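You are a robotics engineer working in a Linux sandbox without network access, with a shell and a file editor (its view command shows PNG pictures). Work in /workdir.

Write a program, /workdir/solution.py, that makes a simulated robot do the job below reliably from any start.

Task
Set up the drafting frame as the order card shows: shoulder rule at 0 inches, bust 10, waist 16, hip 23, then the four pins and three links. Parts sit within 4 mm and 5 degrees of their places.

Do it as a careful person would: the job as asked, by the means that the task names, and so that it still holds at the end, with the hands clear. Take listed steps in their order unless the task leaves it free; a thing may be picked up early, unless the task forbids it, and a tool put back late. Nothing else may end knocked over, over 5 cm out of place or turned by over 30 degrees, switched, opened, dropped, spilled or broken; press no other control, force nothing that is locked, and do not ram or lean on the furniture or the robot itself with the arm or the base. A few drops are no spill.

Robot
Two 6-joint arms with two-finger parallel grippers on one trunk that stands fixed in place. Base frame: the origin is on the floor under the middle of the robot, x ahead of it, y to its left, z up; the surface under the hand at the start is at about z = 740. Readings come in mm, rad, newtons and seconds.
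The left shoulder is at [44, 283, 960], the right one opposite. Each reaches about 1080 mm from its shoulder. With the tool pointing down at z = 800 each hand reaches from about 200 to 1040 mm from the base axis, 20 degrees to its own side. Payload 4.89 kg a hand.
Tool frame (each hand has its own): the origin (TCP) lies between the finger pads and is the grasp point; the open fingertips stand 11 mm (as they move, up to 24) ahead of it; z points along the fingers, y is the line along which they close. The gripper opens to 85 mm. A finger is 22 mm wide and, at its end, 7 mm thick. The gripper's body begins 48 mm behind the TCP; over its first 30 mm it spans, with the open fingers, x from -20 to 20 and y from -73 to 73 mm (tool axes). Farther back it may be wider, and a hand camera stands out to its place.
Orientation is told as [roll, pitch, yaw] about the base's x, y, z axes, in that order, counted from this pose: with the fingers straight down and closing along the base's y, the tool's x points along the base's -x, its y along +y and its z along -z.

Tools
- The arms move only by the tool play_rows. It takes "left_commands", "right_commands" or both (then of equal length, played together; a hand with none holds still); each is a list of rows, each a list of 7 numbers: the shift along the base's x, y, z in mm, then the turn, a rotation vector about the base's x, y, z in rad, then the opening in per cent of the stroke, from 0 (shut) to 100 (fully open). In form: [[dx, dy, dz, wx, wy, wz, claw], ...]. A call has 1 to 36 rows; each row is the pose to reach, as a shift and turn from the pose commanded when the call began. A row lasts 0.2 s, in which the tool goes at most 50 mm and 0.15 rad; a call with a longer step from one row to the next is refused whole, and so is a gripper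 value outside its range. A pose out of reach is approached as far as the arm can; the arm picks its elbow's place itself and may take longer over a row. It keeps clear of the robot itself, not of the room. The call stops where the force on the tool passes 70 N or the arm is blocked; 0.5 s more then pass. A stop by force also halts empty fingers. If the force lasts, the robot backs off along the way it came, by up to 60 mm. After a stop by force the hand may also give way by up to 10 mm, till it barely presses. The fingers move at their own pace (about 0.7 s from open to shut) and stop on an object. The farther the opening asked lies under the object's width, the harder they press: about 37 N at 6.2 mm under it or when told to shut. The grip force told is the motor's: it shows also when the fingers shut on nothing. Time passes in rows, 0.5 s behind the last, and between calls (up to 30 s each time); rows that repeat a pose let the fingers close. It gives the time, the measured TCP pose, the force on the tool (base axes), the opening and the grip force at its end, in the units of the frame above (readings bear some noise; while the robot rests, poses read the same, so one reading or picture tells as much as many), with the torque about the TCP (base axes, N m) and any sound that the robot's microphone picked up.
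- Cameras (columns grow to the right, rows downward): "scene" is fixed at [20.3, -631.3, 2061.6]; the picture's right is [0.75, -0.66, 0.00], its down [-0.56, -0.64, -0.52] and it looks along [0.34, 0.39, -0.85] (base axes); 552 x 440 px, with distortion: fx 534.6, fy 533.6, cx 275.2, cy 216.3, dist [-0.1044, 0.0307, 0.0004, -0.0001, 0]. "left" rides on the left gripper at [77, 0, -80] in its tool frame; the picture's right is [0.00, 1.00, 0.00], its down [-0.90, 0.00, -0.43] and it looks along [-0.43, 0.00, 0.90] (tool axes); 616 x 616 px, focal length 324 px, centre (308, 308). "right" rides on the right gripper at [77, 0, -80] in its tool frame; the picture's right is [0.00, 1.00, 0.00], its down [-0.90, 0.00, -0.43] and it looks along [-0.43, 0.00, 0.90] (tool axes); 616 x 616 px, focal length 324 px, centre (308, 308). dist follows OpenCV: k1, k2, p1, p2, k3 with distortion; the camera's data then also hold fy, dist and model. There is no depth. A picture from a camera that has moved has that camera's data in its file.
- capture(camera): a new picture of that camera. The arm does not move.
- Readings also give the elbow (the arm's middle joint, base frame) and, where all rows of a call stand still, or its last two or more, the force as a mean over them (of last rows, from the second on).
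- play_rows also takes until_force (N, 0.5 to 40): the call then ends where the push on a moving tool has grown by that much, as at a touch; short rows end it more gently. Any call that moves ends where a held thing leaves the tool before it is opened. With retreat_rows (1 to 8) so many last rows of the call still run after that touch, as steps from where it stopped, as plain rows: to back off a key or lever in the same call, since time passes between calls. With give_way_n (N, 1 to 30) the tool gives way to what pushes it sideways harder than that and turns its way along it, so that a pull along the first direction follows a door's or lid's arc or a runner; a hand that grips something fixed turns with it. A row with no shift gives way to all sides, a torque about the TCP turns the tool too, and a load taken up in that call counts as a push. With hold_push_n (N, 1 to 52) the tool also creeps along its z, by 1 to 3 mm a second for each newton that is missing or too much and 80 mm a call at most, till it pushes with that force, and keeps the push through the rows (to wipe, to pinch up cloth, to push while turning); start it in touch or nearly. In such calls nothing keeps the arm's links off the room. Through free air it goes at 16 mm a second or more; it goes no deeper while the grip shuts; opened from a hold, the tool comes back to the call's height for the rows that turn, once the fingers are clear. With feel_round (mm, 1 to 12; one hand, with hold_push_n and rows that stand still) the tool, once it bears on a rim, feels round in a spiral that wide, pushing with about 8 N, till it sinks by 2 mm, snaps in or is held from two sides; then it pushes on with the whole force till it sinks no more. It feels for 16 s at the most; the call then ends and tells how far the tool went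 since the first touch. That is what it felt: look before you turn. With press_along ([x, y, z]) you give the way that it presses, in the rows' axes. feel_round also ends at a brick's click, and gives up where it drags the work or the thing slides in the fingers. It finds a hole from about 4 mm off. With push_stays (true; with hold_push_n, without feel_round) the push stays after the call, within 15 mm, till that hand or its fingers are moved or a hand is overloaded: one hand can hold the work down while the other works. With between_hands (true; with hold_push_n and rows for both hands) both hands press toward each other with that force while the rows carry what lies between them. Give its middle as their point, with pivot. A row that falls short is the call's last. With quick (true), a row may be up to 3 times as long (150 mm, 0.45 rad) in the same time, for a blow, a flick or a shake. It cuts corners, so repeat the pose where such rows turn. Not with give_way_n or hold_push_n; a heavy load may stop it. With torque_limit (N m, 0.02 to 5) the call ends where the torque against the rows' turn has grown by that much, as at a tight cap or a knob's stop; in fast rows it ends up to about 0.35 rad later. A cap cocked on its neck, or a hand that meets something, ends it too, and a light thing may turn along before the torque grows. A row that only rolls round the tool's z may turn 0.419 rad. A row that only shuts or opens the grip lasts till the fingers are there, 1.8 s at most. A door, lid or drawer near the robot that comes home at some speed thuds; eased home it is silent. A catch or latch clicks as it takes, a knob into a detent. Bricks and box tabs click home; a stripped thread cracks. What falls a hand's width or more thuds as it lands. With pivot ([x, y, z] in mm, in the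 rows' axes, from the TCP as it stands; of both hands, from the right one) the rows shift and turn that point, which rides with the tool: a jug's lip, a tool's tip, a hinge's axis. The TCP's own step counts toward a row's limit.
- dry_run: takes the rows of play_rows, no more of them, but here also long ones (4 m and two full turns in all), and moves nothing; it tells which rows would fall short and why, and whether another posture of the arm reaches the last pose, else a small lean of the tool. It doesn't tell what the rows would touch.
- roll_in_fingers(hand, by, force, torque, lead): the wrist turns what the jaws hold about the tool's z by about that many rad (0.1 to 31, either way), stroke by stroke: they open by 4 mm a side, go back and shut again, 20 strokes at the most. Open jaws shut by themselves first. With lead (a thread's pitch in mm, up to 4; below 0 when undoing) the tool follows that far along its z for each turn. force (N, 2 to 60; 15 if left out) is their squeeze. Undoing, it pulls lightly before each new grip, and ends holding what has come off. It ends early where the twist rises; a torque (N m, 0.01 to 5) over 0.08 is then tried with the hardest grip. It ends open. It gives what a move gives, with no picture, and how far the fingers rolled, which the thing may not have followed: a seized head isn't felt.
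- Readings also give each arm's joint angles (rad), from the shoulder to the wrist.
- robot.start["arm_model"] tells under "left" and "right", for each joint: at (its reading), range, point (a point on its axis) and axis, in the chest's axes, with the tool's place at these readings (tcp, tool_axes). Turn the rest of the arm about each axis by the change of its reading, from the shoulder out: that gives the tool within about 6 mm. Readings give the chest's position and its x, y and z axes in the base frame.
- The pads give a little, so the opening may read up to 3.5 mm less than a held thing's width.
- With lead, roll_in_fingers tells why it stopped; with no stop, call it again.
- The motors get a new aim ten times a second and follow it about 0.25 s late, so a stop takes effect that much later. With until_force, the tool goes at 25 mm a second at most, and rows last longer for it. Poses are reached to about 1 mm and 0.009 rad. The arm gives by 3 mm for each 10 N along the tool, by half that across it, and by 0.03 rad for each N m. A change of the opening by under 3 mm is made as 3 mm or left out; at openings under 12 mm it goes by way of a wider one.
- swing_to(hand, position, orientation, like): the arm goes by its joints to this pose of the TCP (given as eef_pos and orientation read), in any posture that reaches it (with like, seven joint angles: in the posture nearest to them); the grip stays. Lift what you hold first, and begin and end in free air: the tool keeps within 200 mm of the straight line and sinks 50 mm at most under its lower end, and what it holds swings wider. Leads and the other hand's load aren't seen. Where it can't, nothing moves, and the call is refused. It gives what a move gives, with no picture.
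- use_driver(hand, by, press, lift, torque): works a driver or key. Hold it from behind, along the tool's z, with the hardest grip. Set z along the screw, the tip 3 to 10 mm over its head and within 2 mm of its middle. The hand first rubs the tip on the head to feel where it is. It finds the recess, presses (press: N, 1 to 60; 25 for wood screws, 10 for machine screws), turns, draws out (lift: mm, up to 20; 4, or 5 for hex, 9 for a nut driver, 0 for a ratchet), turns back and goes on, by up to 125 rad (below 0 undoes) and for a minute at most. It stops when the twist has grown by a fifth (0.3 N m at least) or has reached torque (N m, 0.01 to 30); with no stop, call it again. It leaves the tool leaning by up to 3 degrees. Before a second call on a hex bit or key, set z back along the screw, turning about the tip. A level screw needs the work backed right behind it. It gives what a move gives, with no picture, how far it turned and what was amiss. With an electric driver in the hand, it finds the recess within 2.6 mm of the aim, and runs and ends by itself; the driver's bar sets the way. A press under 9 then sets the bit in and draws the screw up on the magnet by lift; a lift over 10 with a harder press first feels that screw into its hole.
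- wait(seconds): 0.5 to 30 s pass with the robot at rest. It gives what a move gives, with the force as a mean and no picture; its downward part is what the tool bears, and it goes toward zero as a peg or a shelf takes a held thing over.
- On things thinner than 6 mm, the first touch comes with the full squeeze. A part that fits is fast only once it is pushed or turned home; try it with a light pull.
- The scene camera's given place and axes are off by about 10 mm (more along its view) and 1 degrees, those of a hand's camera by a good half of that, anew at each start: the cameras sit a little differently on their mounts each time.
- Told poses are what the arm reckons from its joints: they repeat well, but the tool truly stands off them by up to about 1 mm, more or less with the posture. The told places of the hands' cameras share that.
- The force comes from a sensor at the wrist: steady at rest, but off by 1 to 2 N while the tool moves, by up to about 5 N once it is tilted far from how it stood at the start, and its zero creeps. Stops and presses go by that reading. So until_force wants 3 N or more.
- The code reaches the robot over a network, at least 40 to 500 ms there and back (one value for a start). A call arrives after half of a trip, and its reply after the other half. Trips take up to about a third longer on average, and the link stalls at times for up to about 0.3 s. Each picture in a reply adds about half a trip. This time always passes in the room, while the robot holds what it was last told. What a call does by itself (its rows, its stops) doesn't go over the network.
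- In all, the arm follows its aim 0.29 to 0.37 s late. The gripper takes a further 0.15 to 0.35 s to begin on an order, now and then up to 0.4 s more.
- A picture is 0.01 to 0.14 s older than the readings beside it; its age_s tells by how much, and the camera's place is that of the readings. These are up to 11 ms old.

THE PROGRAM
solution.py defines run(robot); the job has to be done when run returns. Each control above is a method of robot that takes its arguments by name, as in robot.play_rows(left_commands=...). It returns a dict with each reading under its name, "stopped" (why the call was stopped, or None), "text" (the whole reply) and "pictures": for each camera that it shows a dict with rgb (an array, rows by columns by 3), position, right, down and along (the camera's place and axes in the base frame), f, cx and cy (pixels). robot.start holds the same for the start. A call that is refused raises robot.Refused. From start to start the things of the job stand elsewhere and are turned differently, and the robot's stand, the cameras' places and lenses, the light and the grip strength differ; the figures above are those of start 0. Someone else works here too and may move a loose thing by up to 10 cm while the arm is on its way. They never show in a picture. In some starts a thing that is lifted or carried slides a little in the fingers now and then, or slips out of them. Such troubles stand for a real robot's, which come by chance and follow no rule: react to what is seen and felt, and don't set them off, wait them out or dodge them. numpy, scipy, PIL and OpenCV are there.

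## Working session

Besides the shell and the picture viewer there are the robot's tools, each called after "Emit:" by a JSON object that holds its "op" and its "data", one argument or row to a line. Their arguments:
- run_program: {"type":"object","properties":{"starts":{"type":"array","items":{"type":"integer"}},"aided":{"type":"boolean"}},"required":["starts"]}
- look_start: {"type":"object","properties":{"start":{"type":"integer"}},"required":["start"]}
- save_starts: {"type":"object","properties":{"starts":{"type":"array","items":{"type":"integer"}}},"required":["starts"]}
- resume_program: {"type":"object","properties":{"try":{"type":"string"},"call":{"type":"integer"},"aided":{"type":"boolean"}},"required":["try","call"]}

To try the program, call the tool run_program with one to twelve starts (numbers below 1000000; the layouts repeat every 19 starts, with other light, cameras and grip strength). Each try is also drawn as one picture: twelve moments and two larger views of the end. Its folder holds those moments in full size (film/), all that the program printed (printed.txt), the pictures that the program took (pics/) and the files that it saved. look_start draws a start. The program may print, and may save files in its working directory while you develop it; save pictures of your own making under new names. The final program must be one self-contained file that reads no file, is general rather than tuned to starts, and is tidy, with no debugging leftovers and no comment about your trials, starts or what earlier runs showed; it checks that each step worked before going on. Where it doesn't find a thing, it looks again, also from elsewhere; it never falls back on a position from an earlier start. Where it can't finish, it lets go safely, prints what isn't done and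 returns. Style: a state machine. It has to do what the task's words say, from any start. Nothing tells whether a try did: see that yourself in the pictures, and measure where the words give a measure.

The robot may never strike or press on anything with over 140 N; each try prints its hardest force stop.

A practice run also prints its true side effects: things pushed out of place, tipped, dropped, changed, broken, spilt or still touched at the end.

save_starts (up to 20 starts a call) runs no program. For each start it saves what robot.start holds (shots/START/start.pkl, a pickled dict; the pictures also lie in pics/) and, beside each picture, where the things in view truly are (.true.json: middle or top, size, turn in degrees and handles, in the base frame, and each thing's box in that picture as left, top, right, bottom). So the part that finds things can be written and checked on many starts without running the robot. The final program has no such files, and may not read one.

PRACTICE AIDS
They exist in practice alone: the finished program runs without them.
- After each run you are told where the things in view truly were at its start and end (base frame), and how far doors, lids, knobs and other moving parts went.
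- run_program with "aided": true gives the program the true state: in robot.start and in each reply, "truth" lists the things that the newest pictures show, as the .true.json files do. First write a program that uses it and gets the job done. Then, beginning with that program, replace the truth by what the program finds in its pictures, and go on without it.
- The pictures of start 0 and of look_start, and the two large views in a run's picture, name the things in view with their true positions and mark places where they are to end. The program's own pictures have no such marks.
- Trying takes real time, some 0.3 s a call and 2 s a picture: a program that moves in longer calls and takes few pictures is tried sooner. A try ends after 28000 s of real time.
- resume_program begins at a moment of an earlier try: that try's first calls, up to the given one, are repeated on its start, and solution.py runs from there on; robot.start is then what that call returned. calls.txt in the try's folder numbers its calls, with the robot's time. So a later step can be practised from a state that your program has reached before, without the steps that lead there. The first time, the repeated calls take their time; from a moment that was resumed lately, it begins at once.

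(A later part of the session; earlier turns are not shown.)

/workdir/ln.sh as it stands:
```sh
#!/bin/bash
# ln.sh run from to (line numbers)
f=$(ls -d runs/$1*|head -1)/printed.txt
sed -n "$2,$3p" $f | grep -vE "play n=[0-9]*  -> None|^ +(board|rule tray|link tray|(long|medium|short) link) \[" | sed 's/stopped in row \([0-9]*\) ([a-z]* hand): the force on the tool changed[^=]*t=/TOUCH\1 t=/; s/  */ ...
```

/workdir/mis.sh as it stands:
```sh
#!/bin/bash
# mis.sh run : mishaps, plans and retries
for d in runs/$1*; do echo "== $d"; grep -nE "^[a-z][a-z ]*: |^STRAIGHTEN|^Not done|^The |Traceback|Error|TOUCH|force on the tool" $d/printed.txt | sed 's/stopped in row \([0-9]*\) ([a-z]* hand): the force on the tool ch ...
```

```bash
cd /workdir && N=40 W=150 ./mis.sh 010
```

```text
== runs/010_start11
63: play n=11 {'until_force': 6} -> TOUCH11 t=87 tcp [744.1 185.8 779. ] err [-0. -0.1 1.7] [-1. -2. 0.] F [ 0.2 -0.2 0.3] gap 32.0
164: play n=12 {'until_force': 6} -> TOUCH12 t=160 tcp [ 749.7 -218.6 779.6] err [-0.5 0.3 2.2] [-1. -6. 5.] F [-1.2 0.2 -0.6] gap 32.0
418: play n=10 {'until_force': 6} -> TOUCH10 t=374 tcp [ 739. -639.7 777.4] err [-0.4 -0.1 3.7] [ 6. -3. -0.] F [-1. -3.8 0.3] gap 15.7
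533:long link: it does not lie where it was put
723:Not done: the medium link may not be seated
== runs/010_start12
171:hip rule: stopped in row 7 (left hand): the held thing left the tool; the commanded pose is now the measured one
415: play n=8 {'until_force': 6} -> TOUCH8 t=389 tcp [ 728.6 -495.1 777.7] err [ 0.3 -0.8 4.8] [ 1. -0. 3.] F [2.8 1. 3.7] gap 15.6
483: play n=10 {'until_force': 6} -> TOUCH10 t=443 tcp [ 674.6 -487.9 777.9] err [-0.2 -0.1 4. ] [-2. 1. -1.] F [3.1 2.3 3.3] gap 15.6
506:hip pin: the part is not between the fingers
508: play n=26 {'until_force': 5} -> TOUCH3 t=462 tcp [ 659. -478.2 802. ] err [ 0.2 0.1 97.3] [ 3. 2. -2.] F [-0.4 0.2 0.5] gap 6.0
600:STRAIGHTEN t=514
663:long link: the part cannot be made out in the hand
665: play n=26 {'until_force': 5} -> TOUCH9 t=591 tcp [767.2 49.8 790.6] err [ 0.4 0.3 75. ] [-3. 3. -1.] F [ 0.2 -0.3 0.6] gap 20.0
689:long link: the part cannot be made out in the hand
691: play n=26 {'until_force': 5} -> TOUCH9 t=619 tcp [767.2 24. 791.5] err [ 0.6 0.1 75.7] [-1. 5. -2.] F [-1.2 0. 0.7] gap 20.0
725:long link: the part cannot be made out in the hand
727: play n=26 {'until_force': 5} -> TOUCH10 t=656 tcp [768.1 49.8 791.2] err [ 1. 0.2 75.2] [-13. -2. -5.] F [ 0.4 -0.8 0.5] gap 20.0
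757:long link: the part cannot be made out in the hand
759: play n=26 {'until_force': 5} -> TOUCH9 t=684 tcp [767.4 18.5 792.6] err [ 0.6 0.5 75.8] [ 0. -2. -2.] F [ 0.8 -0.4 0.2] gap 20.0
793:long link: the part cannot be made out in the hand
795: play n=26 {'until_force': 5} -> TOUCH10 t=720 tcp [768.2 24.5 791.6] err [ 0.7 0.2 74.6] [ 2. 3. -1.] F [-0.2 0.1 0.3] gap 20.0
843:long link: the part cannot be made out in the hand
845: play n=26 {'until_force': 5} -> TOUCH9 t=765 tcp [768.6 50. 791.6] err [ 0.4 -0.3 75.1] [ 0. -2. 4.] F [ 0. -1.2 0.8] gap 20.0
869:long link: the part cannot be made out in the hand
871: play n=26 {'until_force': 5} -> TOUCH9 t=793 tcp [768.5 18.3 792.1] err [ 0.2 0.4 75.5] [-3. 3. -4.] F [ 0.1 -0.5 1.6] gap 20.0
902: play n=16 {'until_force': 6} -> TOUCH8 t=823 tcp [822.1 235. 827.4] err [ 0.7 0.3 24. ] [ 2. -1. 1.] F [-1. -0.9 1. ] gap 20.0
905:long link: the part cannot be made out in the hand
907: play n=26 {'until_force': 5} -> TOUCH9 t=829 tcp [768.4 24.4 793.8] err [ 0.3 0. 74.9] [ 3. -2. -1.] F [-0.5 -0.2 0.8] gap 20.0
943: play n=14 {'until_force': 6} -> TOUCH6 t=865 tcp [826.7 210.4 831.1] err [ 0.5 0. 24.8] [0. 2. 3.] F [ 0.1 -0.3 0.3] gap 20.0
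966:long link: the bust rule is not where it was
968: play n=26 {'until_force': 5} -> TOUCH19 t=890 tcp [768.3 18.5 797.2] err [-0.1 0.8 38.3] [ 2. -3. -2.] F [ 0.4 -0.5 1. ] gap 20.0
1036:medium link: stopped in row 4 (right hand): the held thing left the tool; the commanded pose is now the measured one
1113:short link: stopped in row 6 (right hand): the held thing left the tool; the commanded pose is now the measured one
1138:short link: stopped in row 15 (right hand): the held thing left the tool; the commanded pose is now the measured one
1228:The drafting frame is set up.
== runs/010_start13
51:shoulder rule: stopped in row 4 (left hand): the held thing left the tool; the commanded pose is now the measured one
229: play n=11 {'until_force': 6} -> TOUCH11 t=235 tcp [ 686.6 -383.4 780.6] err [-0.2 0.2 2.7] [-0. -3. -1.] F [-0.6 1. 0.7] gap 32.0
384: play n=8 {'until_force': 6} -> TOUCH8 t=360 tcp [ 761.7 -641.5 777.8] err [ 0.5 -0.1 4.3] [-3. 5. -3.] F [ 0.1 0.5 -1.2] gap 15.6
492: play n=14 {'until_force': 6} -> TOUCH12 t=428 tcp [866.6 65.5 815.5] err [ 0.5 -0.5 13. ] [-6. 1. 2.] F [-0.7 0.1 0. ] gap 20.0
511: play n=14 {'until_force': 6} -> TOUCH14 t=440 tcp [867.6 59. 802.5] err [0.3 0.2 3.2] [-6. 0. -3.] F [-1.3 0.4 0.6] gap 20.0
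514:long link: the part cannot be made out in the hand
516: play n=26 {'until_force': 5} -> TOUCH12 t=449 tcp [ 796.5 -480.9 784.8] err [ 0.1 0.3 63.2] [-0. 2. -2.] F [-1. 0.5 0.4] gap 20.0
567:long link: the part cannot be made out in the hand
569: play n=26 {'until_force': 5} -> TOUCH8 t=505 tcp [ 795.9 -481.1 788.2] err [ 0.1 0.1 77.6] [-2. -4. 1.] F [-0.1 0. -0.4] gap 20.0
607:long link: the part cannot be made out in the hand
609: play n=26 {'until_force': 5} -> TOUCH9 t=545 tcp [ 796.1 -481.7 784.6] err [ 0. -0.3 75.4] [-2. -3. 1.] F [-0.4 1. -0.1] gap 20.0
642:long link: the part cannot be made out in the hand
644: play n=26 {'until_force': 5} -> TOUCH9 t=584 tcp [ 795.7 -482.5 789.6] err [-0.5 -0.5 77.2] [-5. -0. 3.] F [-0.2 0.5 0.6] gap 20.0
721:long link: the part cannot be made out in the hand
723: play n=26 {'until_force': 5} -> TOUCH9 t=663 tcp [754.8 -92.7 789.8] err [-0.4 -0.3 75.1] [ 0. -2. 1.] F [-0.9 1.1 2.7] gap 20.0
756:long link: the part cannot be made out in the hand
758: play n=26 {'until_force': 5} -> TOUCH9 t=701 tcp [754.6 -94. 790. ] err [-0.2 -0.7 74.9] [-1. 2. -2.] F [0. 0.5 0.9] gap 20.0
781:long link: the part cannot be made out in the hand
783: play n=26 {'until_force': 5} -> TOUCH9 t=729 tcp [ 753.3 -151.1 792. ] err [ 0.1 -0.8 76. ] [-2. -4. -1.] F [0.4 0.5 1. ] gap 20.0
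949:The drafting frame is set up.
== runs/010_start14
62: play n=11 {'until_force': 6} -> TOUCH11 t=98 tcp [614.3 354.4 778.9] err [-0.2 0.2 2.9] [-1. -2. 1.] F [ 0.5 -0.2 -1. ] gap 32.0
184: play n=11 {'until_force': 6} -> TOUCH11 t=197 tcp [ 618.4 -229.6 779.3] err [-0.4 -0.4 2.4] [ 4. -2. 1.] F [0.1 0.5 0.4] gap 32.0
340: play n=8 {'until_force': 6} -> TOUCH8 t=343 tcp [ 538. -467.5 777.7] err [-0.5 0.1 4. ] [ 1. -0. -3.] F [0.5 0.7 2. ] gap 16.0
414: play n=8 {'until_force': 6} -> TOUCH8 t=406 tcp [ 659.9 -469.3 777.7] err [ 0.4 -0.2 5.3] [3. 0. 4.] F [0.5 1.2 0.7] gap 15.6
660:The drafting frame is set up.
== runs/010_start15
57: play n=12 {'until_force': 6} -> TOUCH12 t=85 tcp [660.7 351.9 780.1] err [ 0.1 -0.1 3.1] [-0. -7. 1.] F [ 0.1 0.1 -0.8] gap 32.0
91: play n=12 {'until_force': 6} -> TOUCH12 t=109 tcp [656. 97.2 779.4] err [ 0. -0.7 2.2] [ 3. -10. 1.] F [-0.3 0.1 -0.3] gap 32.0
159: play n=12 {'until_force': 6} -> TOUCH12 t=161 tcp [ 651.8 -232.3 781.3] err [ 0.3 -0.2 2.8] [ 2. -7. 3.] F [-1.9 0.4 0.9] gap 32.0
591:The drafting frame is set up.
== runs/010_start16
100: play n=13 {'until_force': 6} -> TOUCH13 t=136 tcp [707.5 90.3 778.3] err [-0.2 -0.2 2. ] [ 3. -6. 2.] F [ 0. 0.1 -0.1] gap 32.0
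139: play n=11 {'until_force': 6} -> TOUCH11 t=165 tcp [702. -62.7 777.9] err [-0.4 -0.3 2.2] [-2. -4. -0.] F [ 0. 0.3 -0.2] gap 32.0
195:shoulder pin: there is no way to take it to its place
387: play n=8 {'until_force': 6} -> TOUCH8 t=409 tcp [ 821. -488.2 777.5] err [ 0.4 -0. 3.6] [-1. 2. -2.] F [ 0.8 -2.8 1.6] gap 15.6
667:The drafting frame is set up.
== runs/010_start17
68: play n=11 {'until_force': 6} -> TOUCH11 t=98 tcp [700.2 206.8 779.4] err [-0.1 -0.4 2.6] [ 2. -3. -3.] F [0.1 0. 0. ] gap 32.0
386: play n=8 {'until_force': 6} -> TOUCH8 t=355 tcp [ 750.4 -628.5 778.4] err [ 0.1 -0. 5. ] [-0. -0. 2.] F [-1.2 -0.4 -0.4] gap 15.5
492: play n=6 {'until_force': 6} -> TOUCH6 t=420 tcp [ 761.1 -165.2 788.8] err [-0.1 0.3 1.6] [ 3. -2. 4.] F [-0.9 0.4 1.6] gap 20.0
533:long link: the part cannot be made out in the hand
535: play n=26 {'until_force': 5} -> TOUCH9 t=466 tcp [761.1 -82.5 789.2] err [ 0.2 0.5 75.6] [ 0. 4. -3.] F [1.1 0.1 0.5] gap 20.0
576:long link: the part cannot be made out in the hand
578: play n=26 {'until_force': 5} -> TOUCH9 t=509 tcp [760.5 -81.5 788.6] err [-0.4 0.3 75.3] [-2. 5. 3.] F [ 0.9 0.2 -0.4] gap 20.0
602:long link: the part cannot be made out in the hand
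604: play n=26 {'until_force': 5} -> TOUCH9 t=538 tcp [ 761. -138.2 790.2] err [ 0.5 0.1 75.4] [-2. -1. 0.] F [ 0.7 0.1 -0.5] gap 20.0
628:long link: the part cannot be made out in the hand
630: play n=26 {'until_force': 5} -> TOUCH9 t=566 tcp [ 761.3 -114. 791. ] err [ 0.2 -0.1 76. ] [ 1. -2. -0.] F [ 0.8 0.5 -1.6] gap 20.0
664:long link: the part cannot be made out in the hand
666: play n=26 {'until_force': 5} -> TOUCH9 t=607 tcp [761.3 -81.5 790.3] err [ 0. 0.5 74.4] [1. 2. 0.] F [1.4 0.5 0. ] gap 20.0
700:long link: the part cannot be made out in the hand
702: play n=26 {'until_force': 5} -> TOUCH10 t=642 tcp [ 760.4 -135.6 795.5] err [ 0. 0.4 70.7] [-4. 2. 1.] F [0.6 0.3 0. ] gap 20.0
726:long link: the part cannot be made out in the hand
728: play n=26 {'until_force': 5} -> TOUCH9 t=671 tcp [ 761.9 -113.8 790.2] err [ 0.2 -0.5 75.3] [-1. -1. -3.] F [ 0.8 0.5 -1.2] gap 20.0
759: play n=15 {'until_force': 6} -> TOUCH8 t=702 tcp [874. 58.2 826.5] err [ 0.7 0.2 24.5] [ 3. -4. 2.] F [ 1.5 0.2 -1.1] gap 20.0
762:long link: the part cannot be made out in the hand
764: play n=26 {'until_force': 5} -> TOUCH9 t=708 tcp [ 760.8 -138.9 792.7] err [ 0.1 -0.2 76. ] [ 0. 2. -1.] F [ 0.6 0.3 -0.7] gap 20.0
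788:long link: the part cannot be made out in the hand
790: play n=26 {'until_force': 5} -> TOUCH9 t=737 tcp [ 761.6 -114.1 792.2] err [-0.1 0.1 75.3] [-0. -0. 2.] F [ 1.3 -0.1 -2. ] gap 20.0
892:short link: it is no longer where it was
979:The drafting frame is set up.
== runs/010_start18
57: play n=12 {'until_force': 6} -> TOUCH12 t=98 tcp [651.9 194.4 779.7] err [0.1 0.1 2.3] [ 1. -5. 1.] F [ 0.2 0. -0.2] gap 32.0
198: play n=12 {'until_force': 6} -> TOUCH12 t=220 tcp [ 660.9 -389.3 779.2] err [0.1 0.1 1.7] [2. 0. 3.] F [ 0.1 -0.3 0.4] gap 32.0
359: play n=10 {'until_force': 6} -> TOUCH10 t=360 tcp [ 769. -634.3 777.7] err [-0.2 0.2 4.8] [ 3. -7. 4.] F [0.1 5.6 0.4] gap 15.5
596:The drafting frame is set up.
```

View /workdir/runs/010_start18/film.png

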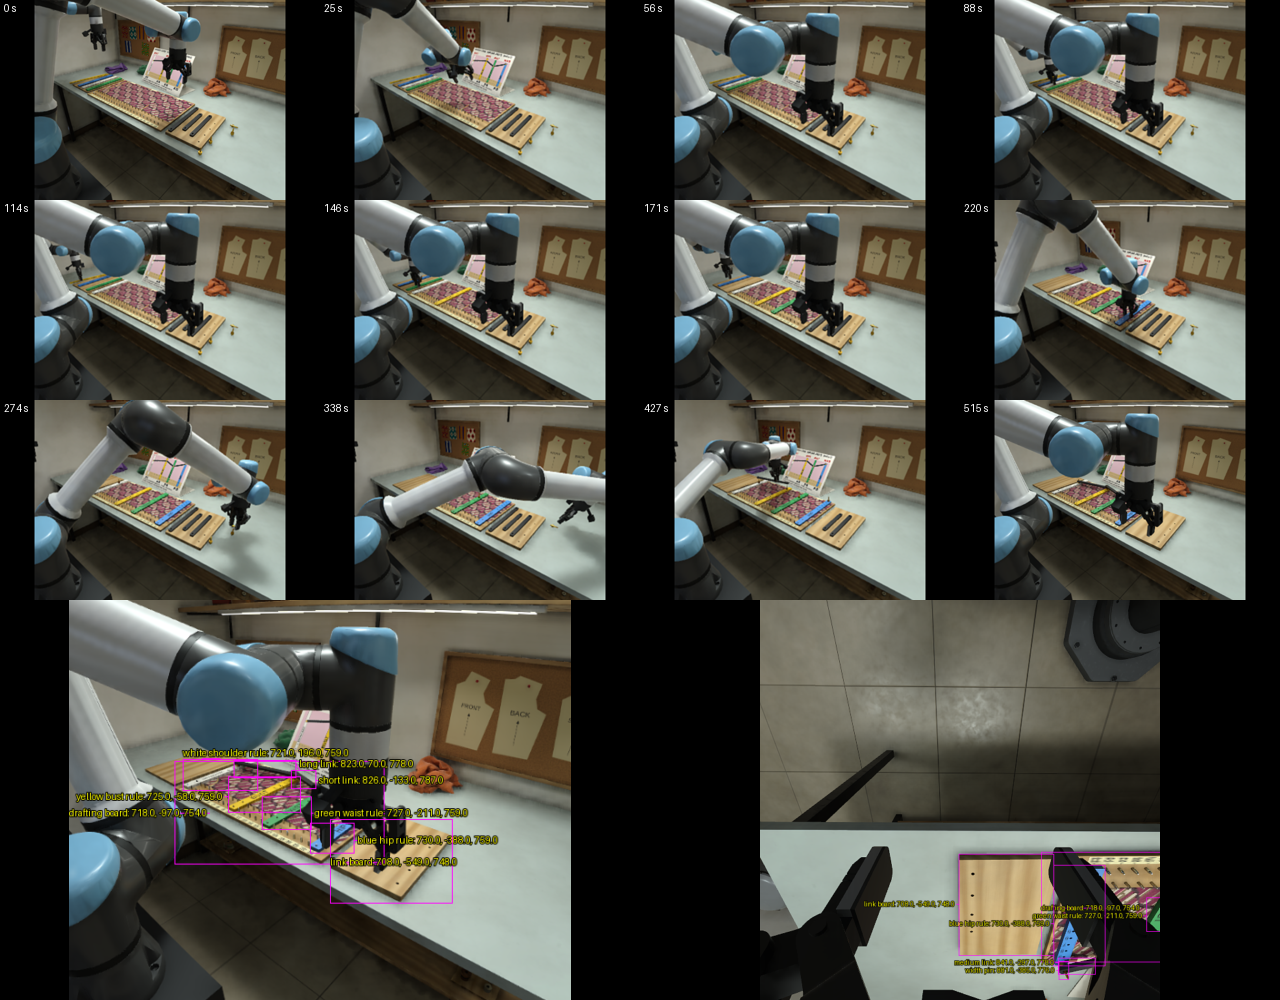

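```bash
cd /workdir && W=230 ./ln.sh 010_start12 640 692; echo; W=230 ./ln.sh 010_start17 510 536; echo;  W=230 ./ln.sh 010_start13 478 516
```

```text
GRASP long link t=566
 play n=11 {'until_force': 6} -> None t=572 tcp [767.2 49.7 790.2] err [0.4 0.2 0.4] [-1 4 -1] F [-0.8 0.3 -0.7] gap 35.6
 [view 114 left]
 held [0.3 0 -1.1] r[0.1 0.3 0.1] | world [767.2 7.3 794.5] r[0 0.4 -90.1] | near end:14/1.00 side:95/0.82 1/0.87 T [767, 8, 794] turn 90.0 tilt 0
CARRY long link t=575
ALIGN long link t=578
 [view 115 left]
 held [0.2 0.1 -1.2] r[0 0.2 0.2] | world [825.8 213 813.9] r[-0.4 -0.2 -78.8] | near end:14/0.93 side:95/0.85 1/0.87 T [825, 214, 814] turn 101.0 tilt 0
 site [-0.1 0.2 -0.4] r[0 0 0] far end:14/1.00 hole:70/1.00 side:99/1.00
 misfit [0.32 5.18] [0 -0.2 4.7] r[-0.4 -0.2 0 ]
 [view 116 left]
 held [0.3 0.1 -1.2] r[0 0.2 0.2] | world [826.1 213 809.2] r[-0.3 -0.1 -78.8] | near end:14/0.93 side:95/0.82 1/0.85 T [826, 214, 809] turn 101.0 tilt 0
 site [0.2 0.2 -0.5] r[0 0 0] far end:14/1.00 hole:70/1.00 side:96/1.00
 misfit [0.09 0.38] [-0.1 0.1 0.2] r[-0.3 -0.1 0 ]
LOWER long link t=581
 play n=14 {'until_force': 6} -> None t=585 tcp [818.3 255.1 800.5] err [0.2 0.7 0.8] [3 5 0] F [0.3 0.7 1.3] gap 20.0
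 [view 117 left]
 held EXC [0.3 0.1 -1.2] r[0 0.2 0.2] | world [826.3 213.8 778.4] r[-0.3 0.2 -78.8] | near end:7/1.00 side:95/0.66 26/0.36 T [826, 215, 779] turn 101.0 tilt 0
long link: the part cannot be made out in the hand
RECOVER long link t=585
 play n=26 {'until_force': 5} -> TOUCH9 t=591 tcp [767.2 49.8 790.6] err [0.4 0.3 75 ] [-3 3 -1] F [0.2 -0.3 0.6] gap 20.0
FIND long link t=596
 [view 118 left]
 [view 119 left]
 update 1.3s
PLAN long link t=601
 plan 0.0s long link cost 1.1 left grip [-15.8 0 22.6] r[180 -12 180] gap 36 pick [766.1 8.2 769.2] r[0 0 -90] place [825.8 213 780.5] r[0 0 -78.8] entry 23.0
APPROACH long link t=601
 [view 120 left]
 refit long link [766.5 8.3 768.2] r[2.2 -0.2 90 ] far end:23/0.83 side:166/0.63 T [767, 9, 768] turn 90.0 tilt 0
 refit long link [766.6 8.1 769.2] r[0 0 90] far end:23/0.87 side:165/0.64 T [767, 9, 768] turn 90.0 tilt 0
GRASP long link t=607
 play n=11 {'until_force': 6} -> None t=611 tcp [766.6 24.2 791.5] err [0 0.3 -0.4] [-1 5 -2] F [0.7 0 0.4] gap 36.3
 [view 121 left]
 held EXC [0.3 0 0.2] r[0.3 0 0.1] | world [767 7.6 794.9] r[0 0 -90] | near end:7/1.00 side:89/0.76 26/0.32 T [767, 9, 794] turn 90.0 tilt 0
long link: the part cannot be made out in the hand
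RECOVER long link t=615
 play n=26 {'until_force': 5} -> TOUCH9 t=619 tcp [767.2 24 791.5] err [0.6 0.1 75.7] [-1 5 -2] F [-1.2 0 0.7] gap 20.0
FIND long link t=623

 [view 92 left]
 held [-0.7 0 -0.5] r[0 0.3 0 ] | world [760.5 -124.4 793.5] r[0 0.5 -90 ] | near end:14/1.00 side:106/0.84 1/0.88 T [761, -124, 794] turn 90.0 tilt 0
CARRY long link t=445
ALIGN long link t=448
 [view 93 left]
 held [-0.7 0 -0.4] r[0 0.1 0 ] | world [868.7 79.1 811.2] r[-0.2 0.1 -79 ] | near end:14/1.00 side:106/0.84 1/0.88 T [869, 79, 812] turn 101.0 tilt 0
 site [-1 0 0.5] r[0 0 0] far end:14/1.00 hole:70/1.00 side:90/1.00
 misfit [0.72 3.2 ] [1.5 -0.3 2.9] r[-0.2 0.1 -0.2]
 [view 94 left]
 held [-0.8 -0.2 -0.4] r[0 0.2 -0.2] | world [868.3 80.4 808.6] r[-0.4 0 -78.9] | near end:14/1.00 side:105/0.82 1/0.86 T [869, 81, 809] turn 101.0 tilt 1
 site [-1 -0.2 1.1] r[0 0 0] far end:14/1.00 hole:70/1.00 side:91/1.00
 misfit [0.56 -0.2 ] [0.1 -0.4 -0.2] r[-0.4 0 -0.1]
LOWER long link t=456
 play n=14 {'until_force': 6} -> None t=460 tcp [860.7 120.4 798.8] err [-0.1 -0.2 0.7] [3 7 1] F [1.1 -0.1 0.7] gap 20.0
 [view 95 left]
 held EXC [-0.8 -0.2 -0.4] r[0 0.2 -0.2] | world [868.2 80.6 778 ] r[-0.3 0.4 -78.9] | near end:11/1.00 side:105/0.56 26/0.37 T [868, 81, 779] turn 101.0 tilt 0
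long link: the part cannot be made out in the hand
RECOVER long link t=460
 play n=26 {'until_force': 5} -> TOUCH9 t=466 tcp [761.1 -82.5 789.2] err [0.2 0.5 75.6] [0 4 -3] F [1.1 0.1 0.5] gap 20.0
FIND long link t=471

 held [3.8 0 -0.4] r[0.1 -0.3 0 ] | world [791.8 -481.5 787.2] r[-0.1 -0.3 5.5] | near end:11/1.00 side:93/1.00 26/0.41 T [788, -483, 786] turn -175.0 tilt 0
CARRY long link t=414
ALIGN long link t=421
 [view 86 right]
 held [5.4 -0.1 -1 ] r[0.1 -0.1 -0.1] | world [867.5 67.1 813.1] r[-0.2 0 -80.1] | near end:14/0.57 side:93/0.80 1/0.63 T [867, 72, 813] turn 100.0 tilt 0
 site [-0.3 -0.5 0.4] r[0 0 0] far end:14/1.00 hole:70/1.00 side:68/1.00
 misfit [1.67 3.73] [2.8 1.5 3.7] r[-0.2 0 0 ]
 [view 87 right]
 held [5.7 -0.1 -1.1] r[0.1 -0.1 0 ] | world [865.7 68.9 809.8] r[0 -0.1 -79.9] | near end:14/0.50 side:93/0.74 26/0.58 T [865, 75, 810] turn 100.0 tilt 0
 site [-0.3 -0.4 0.3] r[0 0 0] far end:14/1.00 hole:70/1.00 side:68/1.00
 misfit [0.34 0.55] [0.5 -0.1 0.4] r[0 -0.1 0.1]
LOWER long link t=424
 play n=14 {'until_force': 6} -> TOUCH12 t=428 tcp [866.6 65.5 815.5] err [0.5 -0.5 13 ] [-6 1 2] F [-0.7 0.1 0 ] gap 20.0
 [view 88 right]
 held [1.3 0.2 1 ] r[0.3 -4.9 -0.2] | world [865.4 73.1 793 ] r[0.1 -5.1 -80 ] | near end:15/0.87 side:95/0.73 1/0.76 T [865, 74, 790] turn 100.0 tilt 5
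 misfit [1.82 24.19] [-3.7 0.4 12.6] r[0.1 -5.1 0 ]
ALIGN long link t=430
 [view 89 right]
 held [0.1 0.3 1.3] r[0.4 -5.7 0.1] | world [865.2 74.5 811.9] r[0.3 -5.7 -79.9] | near end:23/0.96 side:95/0.84 1/0.87 T [865, 74, 809] turn 100.0 tilt 5
 site [-0.3 -0.4 0.3] r[0 0 0] far end:14/1.00 hole:70/1.00 side:68/1.00
 misfit [3.18 15.3 ] [-4.9 0.4 2.5] r[0.3 -5.7 0.1]
 [view 90 right]
 held [0.1 0.3 1.1] r[0.5 -5.7 0.1] | world [865.9 69.6 809.7] r[0.1 -0.2 -80.2] | near end:23/1.00 side:95/0.81 1/0.86 T [866, 70, 807] turn 100.0 tilt 1
 site [-0.4 -0.5 0.4] r[0 0 0] far end:14/1.00 hole:70/1.00 side:73/1.00
 misfit [0.66 0.48] [0 0.2 0.1] r[0.1 -0.2 -0.2]
LOWER long link t=436
 play n=14 {'until_force': 6} -> TOUCH14 t=440 tcp [867.6 59 802.5] err [0.3 0.2 3.2] [-6 0 -3] F [-1.3 0.4 0.6] gap 20.0
 [view 91 right]
 held EXC [0.1 0.3 1.1] r[0.5 -5.7 0.1] | world [866.1 69.6 781.3] r[0.1 -0.3 -80.2] | near end:10/1.00 side:95/0.60 26/0.29 T [866, 69, 779] turn 100.0 tilt 0
long link: the part cannot be made out in the hand
RECOVER long link t=440
 play n=26 {'until_force': 5} -> TOUCH12 t=449 tcp [796.5 -480.9 784.8] err [0.1 0.3 63.2] [0 2 -2] F [-1 0.5 0.4] gap 20.0
```

```bash
cd /workdir && cat show.py && python3 show.py 010_start12 3 500 114 117 121 && grep -n "def seen" -A8 tmp/src_007/b_vision.py | head -20; grep -n "def evidence" -A5 tmp/src_007/b_vision.py
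```

```text
# show.py run cols size n1 n2 ... ; env RAW=1 no overlay; CROP=x,y,w
import sys,os
from off import *
ims=[]
for n in sys.argv[4:]:
    run=sys.argv[1]
    if ':' in n: run,n=n.split(':')
    v=rload(run,int(n)); k=2
    im=cv2.resize(np.ascontiguousarray(v.rgb[:,:,::-1]),None,fx=k,fy=k,interpolation=cv2.INTER_CUBIC)
    if not os.environ.get('RAW'):
        ov=np.zeros_like(im)
        for t in v.B.things():
            if t.pose is not None: draw(v,t.shape,t.pose,ov,k=k,col=(1,255,1))
        if v.d['held'] is not None: draw(v,shape_of(v.B,v.d['part']),v.d['tool']@v.d['held'],ov,k=k,col=(255,255,1))
        if not os.environ.get('CROP'): ov=cv2.dilate(ov,np.ones((2,2),np.uint8))
        im[ov.any(-1)]=ov[ov.any(-1)]
        e=cv2.morphologyEx(cv2.resize(v.open,None,fx=k,fy=k),cv2.MORPH_GRADIENT,np.ones((2,2),np.uint8))>0
        im[e]=(0,0,200)
    if os.environ.get('CROP'):
        x,y,w=map(int,os.environ['CROP'].split(',')); im=cv2.resize(im[k*y:k*(y+w),k*x:k*(x+w)],(int(sys.argv[3]),)*2,interpolation=cv2.INTER_CUBIC)
    else: im=cv2.resize(im,(int(sys.argv[3]),)*2,interpolation=cv2.INTER_AREA)
    cv2.putText(im,'%s %s %s %s'%(run,n,v.d['state'],v.d['step']),(3,14),0,.45,(0,255,255),1)
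    ims.append(im)
mont(ims,'tmp/m.png',int(sys.argv[2]))
517:    def seen(self, name=None, view=None):
518-        return int(self.pick(name, view).sum())
519-
520-    def support(self, name=None, view=None):
521-        return float(self.hits[self.pick(name, view)].sum() / max(self.seen(name, view), 1))
522-
523-    def merit(self):
524-        return int(self.hits.sum() - (~self.hits).sum())
525-
335:    def evidence(self, found):
336-        """How well a fit is borne out: by the sides, and by the ends and holes in view."""
337-        shares = [found.support(name) for name in ("side", "hole", *ENDS) if found.seen(name) > 5]
338-        return (min(shares) + np.mean(shares)) / 2 if len(shares) > 1 else 0.0
339-
340-    def boxes(self, pose):
--
426:    def evidence(self, found):
427-        shares = [found.support(name) for name in ("collar", "shaft", "tip", "inner") if found.seen(name) > 3]
428-        return np.mean(shares) if len(shares) > 1 else 0.0
429-
430-    def boxes(self, pose):
431-        return [Box(pose, np.array([PIN_RADIUS, PIN_RADIUS, PIN_COLLAR])),
```

View /workdir/tmp/m.png

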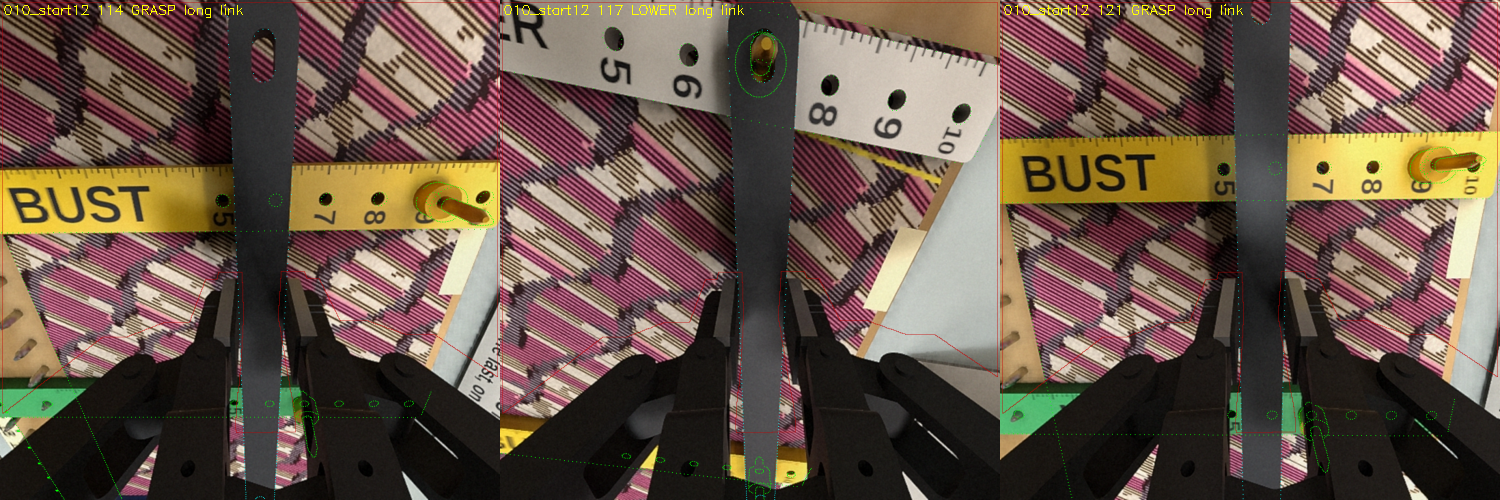

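```bash
cd /workdir && W=210 ./ln.sh 010_start12 486 522; echo; W=210 ./ln.sh 010_start12 945 968; echo;  W=210 ./ln.sh 010_start11 520 548; echo; W=210 ./ln.sh 010_start16 184 222; echo; W=210 ./ln.sh 010_start17 885 905
```

```text
 misfit [0.57 2.32] [-0.1 -0.5 2.3] r[-0.3 -0.1 -0.1]
RELEASE hip pin t=443
VERIFY hip pin t=448
 [view 91 right]
 site [-0.7 0.4 0.1] r[0 0 0] hole:16/1.00 near end:17/1.00 side:27/0.96
 refit pin [658.3 -477.7 761.4] r[0 0 -31.2] collar:48/0.69 inner:27/1.00 shaft:5/0.80 T [660, -478, 768] turn -166.0 tilt 0
 refit pin [657.4 -477.1 761 ] r[0.7 8.1 -31.2] collar:53/0.81 inner:27/0.96 T [660, -478, 768] turn -166.0 tilt 0
 misfit [0.51 -0.01] [0.4 -0.4 0 ] r[0 0 -0]
PLAN hip pin t=448
 plan 0.0s pin cost 0.3 right grip [0 0 19.8] r[180 0 180] gap 32 pick [658.7 -477.9 761.3] r[0 0 -16.2] place [874.7 -241.9 769.5] r[0 0 0.2] entry 9.0
APPROACH hip pin t=448
 [view 92 right]
 refit pin [658.8 -478.3 760.9] r[0 0 -31.2] collar:49/0.96 inner:34/1.00 shaft:11/1.00 tip:6/1.00 T [660, -478, 768] turn -166.0 tilt 0
GRASP hip pin t=451
 play n=11 {'until_force': 6} -> None t=456 tcp [658.9 -478.1 780.5] err [0.1 0.2 -0.2] [3 2 -2] F [-0.3 -0.4 0.5] gap 31.5
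 [view 93 right]
 held EXC [0 0 0.1] r[-0.1 -0.1 0.1] | world [658.6 -478.2 786.7] r[0 0 -16.2] | [] [] T [659, -478, 773] turn -171.0 tilt 1
hip pin: the part is not between the fingers
RECOVER hip pin t=460
 play n=26 {'until_force': 5} -> TOUCH3 t=462 tcp [659 -478.2 802 ] err [0.2 0.1 97.3] [3 2 -2] F [-0.4 0.2 0.5] gap 6.0
FIND hip pin t=467
 [view 94 right]
 [view 95 right]
 update 0.4s
 pin [657.9 -478 760.7] r[0 0 -1.1] [0 0 1] T [659, -478, 768] turn -171.0 tilt 0
PLAN hip pin t=471
 plan 0.5s pin cost 2.6 right grip [0 0 23.3] r[180 0 180] gap 32 pick [657.9 -478 760.7] r[0 0 -16.1] place [874.7 -241.9 769.5] r[0 0 0.2] entry 9.0
APPROACH hip pin t=471

 held [6.5 -0.1 -3.7] r[-0.4 -1 0.1] | world [826.1 213.3 802.3] r[-0.2 -0.1 -78.6] | near end:14/0.50 side:101/0.70 26/0.56 T [825, 221, 802] turn -79.0 tilt 0
 misfit [0.79 22.7 ] [0 0.4 22.6] r[-0.2 -0.1 0.2]
ALIGN long link t=867
 [view 164 left]
 held [3.4 -1.1 5.7] r[0.3 -6.4 -0.5] | world [824.2 216 817.3] r[0.6 -5.4 -79.2] | near end:11/0.27 side:102/0.72 26/0.52 T [825, 221, 808] turn -79.0 tilt 0
 site [-0.3 -0.2 -0.8] r[0 0 0] far end:14/1.00 hole:70/1.00 side:72/1.00
 misfit [2 20.83] [-2.9 -0.8 8.7] r[0.6 -5.4 -0.4]
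 [view 165 left]
 held [-2.9 -0.9 1.8] r[0 -12.2 -0.3] | world [824.5 220.6 805 ] r[-0.4 -5.8 -78.5] | near end:14/0.21 side:93/0.63 26/0.86 T [826, 219, 798] turn -78.0 tilt 2
 site [-0.2 -0.2 -0.8] r[0 0 0] far end:14/1.00 hole:70/1.00 side:77/1.00
 misfit [5.87 9.52] [-7.6 0.3 -3.7] r[-0.4 -5.8 0.3]
 [view 166 left]
 held [0.2 -0.2 -5.8] r[-0.7 -13.9 0.2] | world [826.7 211.8 800.6] r[-0.6 -1.9 -78.6] | near end:23/0.13 side:101/0.57 26/0.81 T [827, 212, 800] turn -79.0 tilt 2
 site EXC 
long link: the bust rule is not where it was
RECOVER long link t=876
 play n=26 {'until_force': 5} -> TOUCH19 t=890 tcp [768.3 18.5 797.2] err [-0.1 0.8 38.3] [2 -3 -2] F [0.4 -0.5 1 ] gap 20.0

 [view 93 right]
 held [0.4 -0.1 -1.3] r[-0.3 0.4 -0.4] | world [807.6 57.1 778.1] r[0.1 0.5 90.8] | near end:23/0.91 side:96/0.79 1/0.82 T [808, 57, 778] turn 91.0 tilt 0
 misfit [0.09 4.26] [0.9 0 3 ] r[0.1 0.5 0 ]
LOWER long link t=433
 play n=6 {'until_force': 6} -> None t=435 tcp [808.4 15 790.6] err [-0.1 0.7 0.9] [-1 1 -0] F [-0.9 -0.5 0.5] gap 20.0
 [view 94 right]
 held [0.3 -0.1 -1.3] r[-0.2 0.4 -0.4] | world [807.5 56.7 768.6] r[0.2 0.4 90.8] | near end:23/0.87 side:96/0.76 1/0.79 T [808, 56, 769] turn 91.0 tilt 0
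 misfit [0.13 0.46] [0.5 0.1 -0.5] r[0.2 0.4 0 ]
RELEASE long link t=435
VERIFY long link t=439
 [view 95 right]
 refit long link [806.6 56.8 772.1] r[10.7 1.4 90.7] far end:19/1.00 near end:23/0.74 side:184/0.61 T [808, 56, 768] turn 91.0 tilt 0
 refit long link [807.3 56.7 771.6] r[0 0 90.8] far end:14/0.14 near end:23/0.87 side:183/0.69 T [808, 56, 768] turn 91.0 tilt 0
long link: it does not lie where it was put
RECOVER long link t=439
FIND long link t=442
 [view 96 right]
 [view 97 right]
 update 0.6s
PLAN long link t=447
 plan 0.0s long link cost 1.7 left grip [-41.5 0 20.8] r[180 0 180] gap 36 pick [807.2 56.6 768.9] r[0 -0.1 -89.2] place [915.1 61.7 780.1] r[0 0 -77.9] entry 23.0
APPROACH long link t=301
 [view 98 left]

VERIFY hip rule t=205
 [view 43 left]
 site [-1.1 0 -1.6] r[0 0 0.1] cloth:102/0.90 end:14/1.00 scale:49/0.96 ticks:48/0.98
 refit hip rule [765 -241.5 758.3] r[0 0 -1.6] hole:59/0.97 near end:14/1.00 side:154/0.97 T [765, -242, 759] turn -92.0 tilt 0
 refit hip rule [764.9 -241.5 758.7] r[0.1 0.2 -1.6] hole:59/0.98 near end:14/1.00 side:154/0.97 T [765, -242, 759] turn -92.0 tilt 0
 misfit [0.49 0.11] [-0.4 0.2 0.1] r[0 0 -0]
 refit hip rule [764.9 -241.5 758.7] r[0 0.2 -1.6] hole:58/0.98 near end:14/1.00 side:154/0.97 T [765, -242, 759] turn -92.0 tilt 0
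 skew hip 0.4
CHOOSE t=205
PLAN shoulder pin t=205
 plan 0.1s pin None
shoulder pin: there is no way to take it to its place
RECOVER shoulder pin t=205
FIND shoulder pin t=209
 [view 44 left]
 [view 45 left]
 update 7.7s
 [view 46 right]
 [view 47 right]
 update 3.2s
 pin [640.6 -471.3 762.1] r[0 0 0.8] [0 0 1] T [640, -470, 768] turn 91.0 tilt 0
 pin [679.4 -508.7 755.2] r[0 0 -0] [0 0 1] T [679, -508, 761] turn -1.0 tilt 0
 pin [760.3 -469.5 762.3] r[0 0 0.8] [0 0 1] T [760, -469, 768] turn 91.0 tilt 0
 pin [891.8 -546 748.5] r[-172.7 90 98.7] [0.03 -1 0 ] T [892, -552, 748] turn 1.0 tilt 90
PLAN shoulder pin t=234
 plan 2.6s pin cost 7.3 right grip [0 0 19.8] r[180 0 180] gap 32 pick [640.6 -471.3 762.1] r[0 0 -14.2] place [794.8 -66.2 770 ] r[0 0 13] entry 9.0
 plan 2.4s pin cost 7.3 right grip [0 0 19.8] r[180 0 180] gap 32 pick [760.3 -469.5 762.3] r[0 0 -14.2] place [794.8 -66.2 770 ] r[0 0 13] entry 9.0
 plan 3.2s pin cost 9.0 right grip [-0.6 0 21.8] r[180 15 180] gap 32 pick [679.4 -508.7 755.2] r[0 0 -90] place [799.1 87.5 770 ] r[0 0 28.5] entry 9.0
APPROACH shoulder pin t=234
 [view 48 right]
 refit pin [760.6 -469.7 762 ] r[0 0 0.8] collar:49/0.98 inner:36/1.00 shaft:10/1.00 tip:6/1.00 T [760, -469, 768] turn 91.0 tilt 0

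CHOOSE t=812
PLAN short link t=812
 plan 0.0s short link cost 0.5 right grip [0 0 20.8] r[180 0 180] gap 36 pick [743.1 -513.6 761.3] r[0 0 3.6] place [869 -123.4 789.1] r[0 0 71.4] entry 14.0
APPROACH short link t=812
 [view 151 right]
 refit short link [743.1 -514.6 760.1] r[-0.4 0.1 3.6] far end:23/0.00 near end:23/0.00 side:118/0.70 T [799, -511, 760] turn 4.0 tilt 0
 refit short link [743.1 -514.6 760.8] r[0 0 3.6] far end:23/0.00 near end:23/0.00 side:118/0.70 T [799, -511, 760] turn 4.0 tilt 0
short link: it is no longer where it was
RECOVER short link t=815
FIND short link t=819
 [view 152 right]
 [view 153 right]
 update 0.8s
PLAN short link t=823
 plan 0.0s short link cost 1.4 right grip [5 0 22.6] r[180 -12 180] gap 36 pick [798.4 -510.9 760.3] r[0 0 3.6] place [869 -123.4 789.1] r[0 0 -108.6] entry 14.0
APPROACH short link t=823
 [view 154 right]
```

```bash
cd /workdir && grep -n " pin \[" runs/010_start16/printed.txt | head -3 | cut -c1-200; grep -n -B3 -A8 "update" runs/010_start16/printed.txt | head -30 | cut -c1-200; python3 show.py 010_start16 2 616 18 19; cp tmp/m.png tmp/m1.png;  python3 show.py 010_start12 3 500 163 165 166
```

```text
45:       pin [854.  329.7 748.7] r[-178.4   90.    -1.2] [-1.    0.05 -0.  ] TRUE [760.0, -469.0, 768.0] turn 91.0 tilt 0
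212:       pin [ 640.6 -471.3  762.1] r[ 0.  -0.   0.8] [-0. -0.  1.] TRUE [640.0, -470.0, 768.0] turn 91.0 tilt 0
213:       pin [ 679.4 -508.7  755.2] r[ 0.  0. -0.] [ 0. -0.  1.] TRUE [679.0, -508.0, 761.0] turn -1.0 tilt 0
27-FIND shoulder rule t=64
28-   [view 18 left]
29-   [view 19 left]
30:    update 8.3s
31-       board [767.5  50.4 754.7] r[ 0.   0.  -1.6]  TRUE [766.0, 50.0, 754.0] turn -92.0 tilt 0
32-       rule tray [757.  523.4 746.2] r[ 0.   0.  -0.8]  TRUE [755.0, 524.0, 746.0] turn -91.0 tilt 0
33-       bust rule [757.1 616.7 756.4] r[-0.1 -0.  -0.8]  TRUE [757.0, 617.0, 757.0] turn -91.0 tilt 0
34-       waist rule [754.8 430.7 756.3] r[ 0.  -0.  -0.7]  TRUE [754.0, 431.0, 757.0] turn -91.0 tilt 0
35-       hip rule [756.3 554.6 756.5] r[-0.   0.  -0.7]  TRUE [756.0, 555.0, 757.0] turn -91.0 tilt 0
36-   [view 20 left]
37-   [view 21 left]
38:    update 4.6s
39-       board [767.5  50.4 754.7] r[ 0.   0.  -1.6]  TRUE [766.0, 50.0, 754.0] turn -92.0 tilt 0
40-       rule tray [757.  523.4 746.2] r[ 0.   0.  -0.8]  TRUE [755.0, 524.0, 746.0] turn -91.0 tilt 0
41-       shoulder rule [755.5 492.7 756.7] r[ 0.   0.1 -0.8]  TRUE [755.0, 493.0, 757.0] turn -91.0 tilt 0
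42-       bust rule [757.1 616.6 756.5] r[-0.   0.1 -0.7]  TRUE [757.0, 617.0, 757.0] turn -91.0 tilt 0
43-       waist rule [754.8 430.8 756.4] r[ 0.1  0.1 -0.8]  TRUE [754.0, 431.0, 757.0] turn -91.0 tilt 0
44-       hip rule [756.3 554.5 756.7] r[-0.   0.  -0.7]  TRUE [756.0, 555.0, 757.0] turn -91.0 tilt 0
45-       pin [854.  329.7 748.7] r[-178.4   90.    -1.2] [-1.    0.05 -0.  ] TRUE [760.0, -469.0, 768.0] turn 91.0 tilt 0
46-PLAN shoulder rule t=84
--
197-FIND shoulder pin t=209
198-   [view 44 left]
199-   [view 45 left]
200:    update 7.7s
201-       board [767.5  50.4 754.7] r[ 0.   0.  -1.6]  TRUE [766.0, 50.0, 754.0] turn -92.0 tilt 0
202-       rule tray [757.  523.4 746.2] r[ 0.   0.  -0.8]  TRUE [755.0, 524.0, 746.0] turn -91.0 tilt 0
203-   [view 46 right]
204-   [view 47 right]
205:    update 3.2s
```

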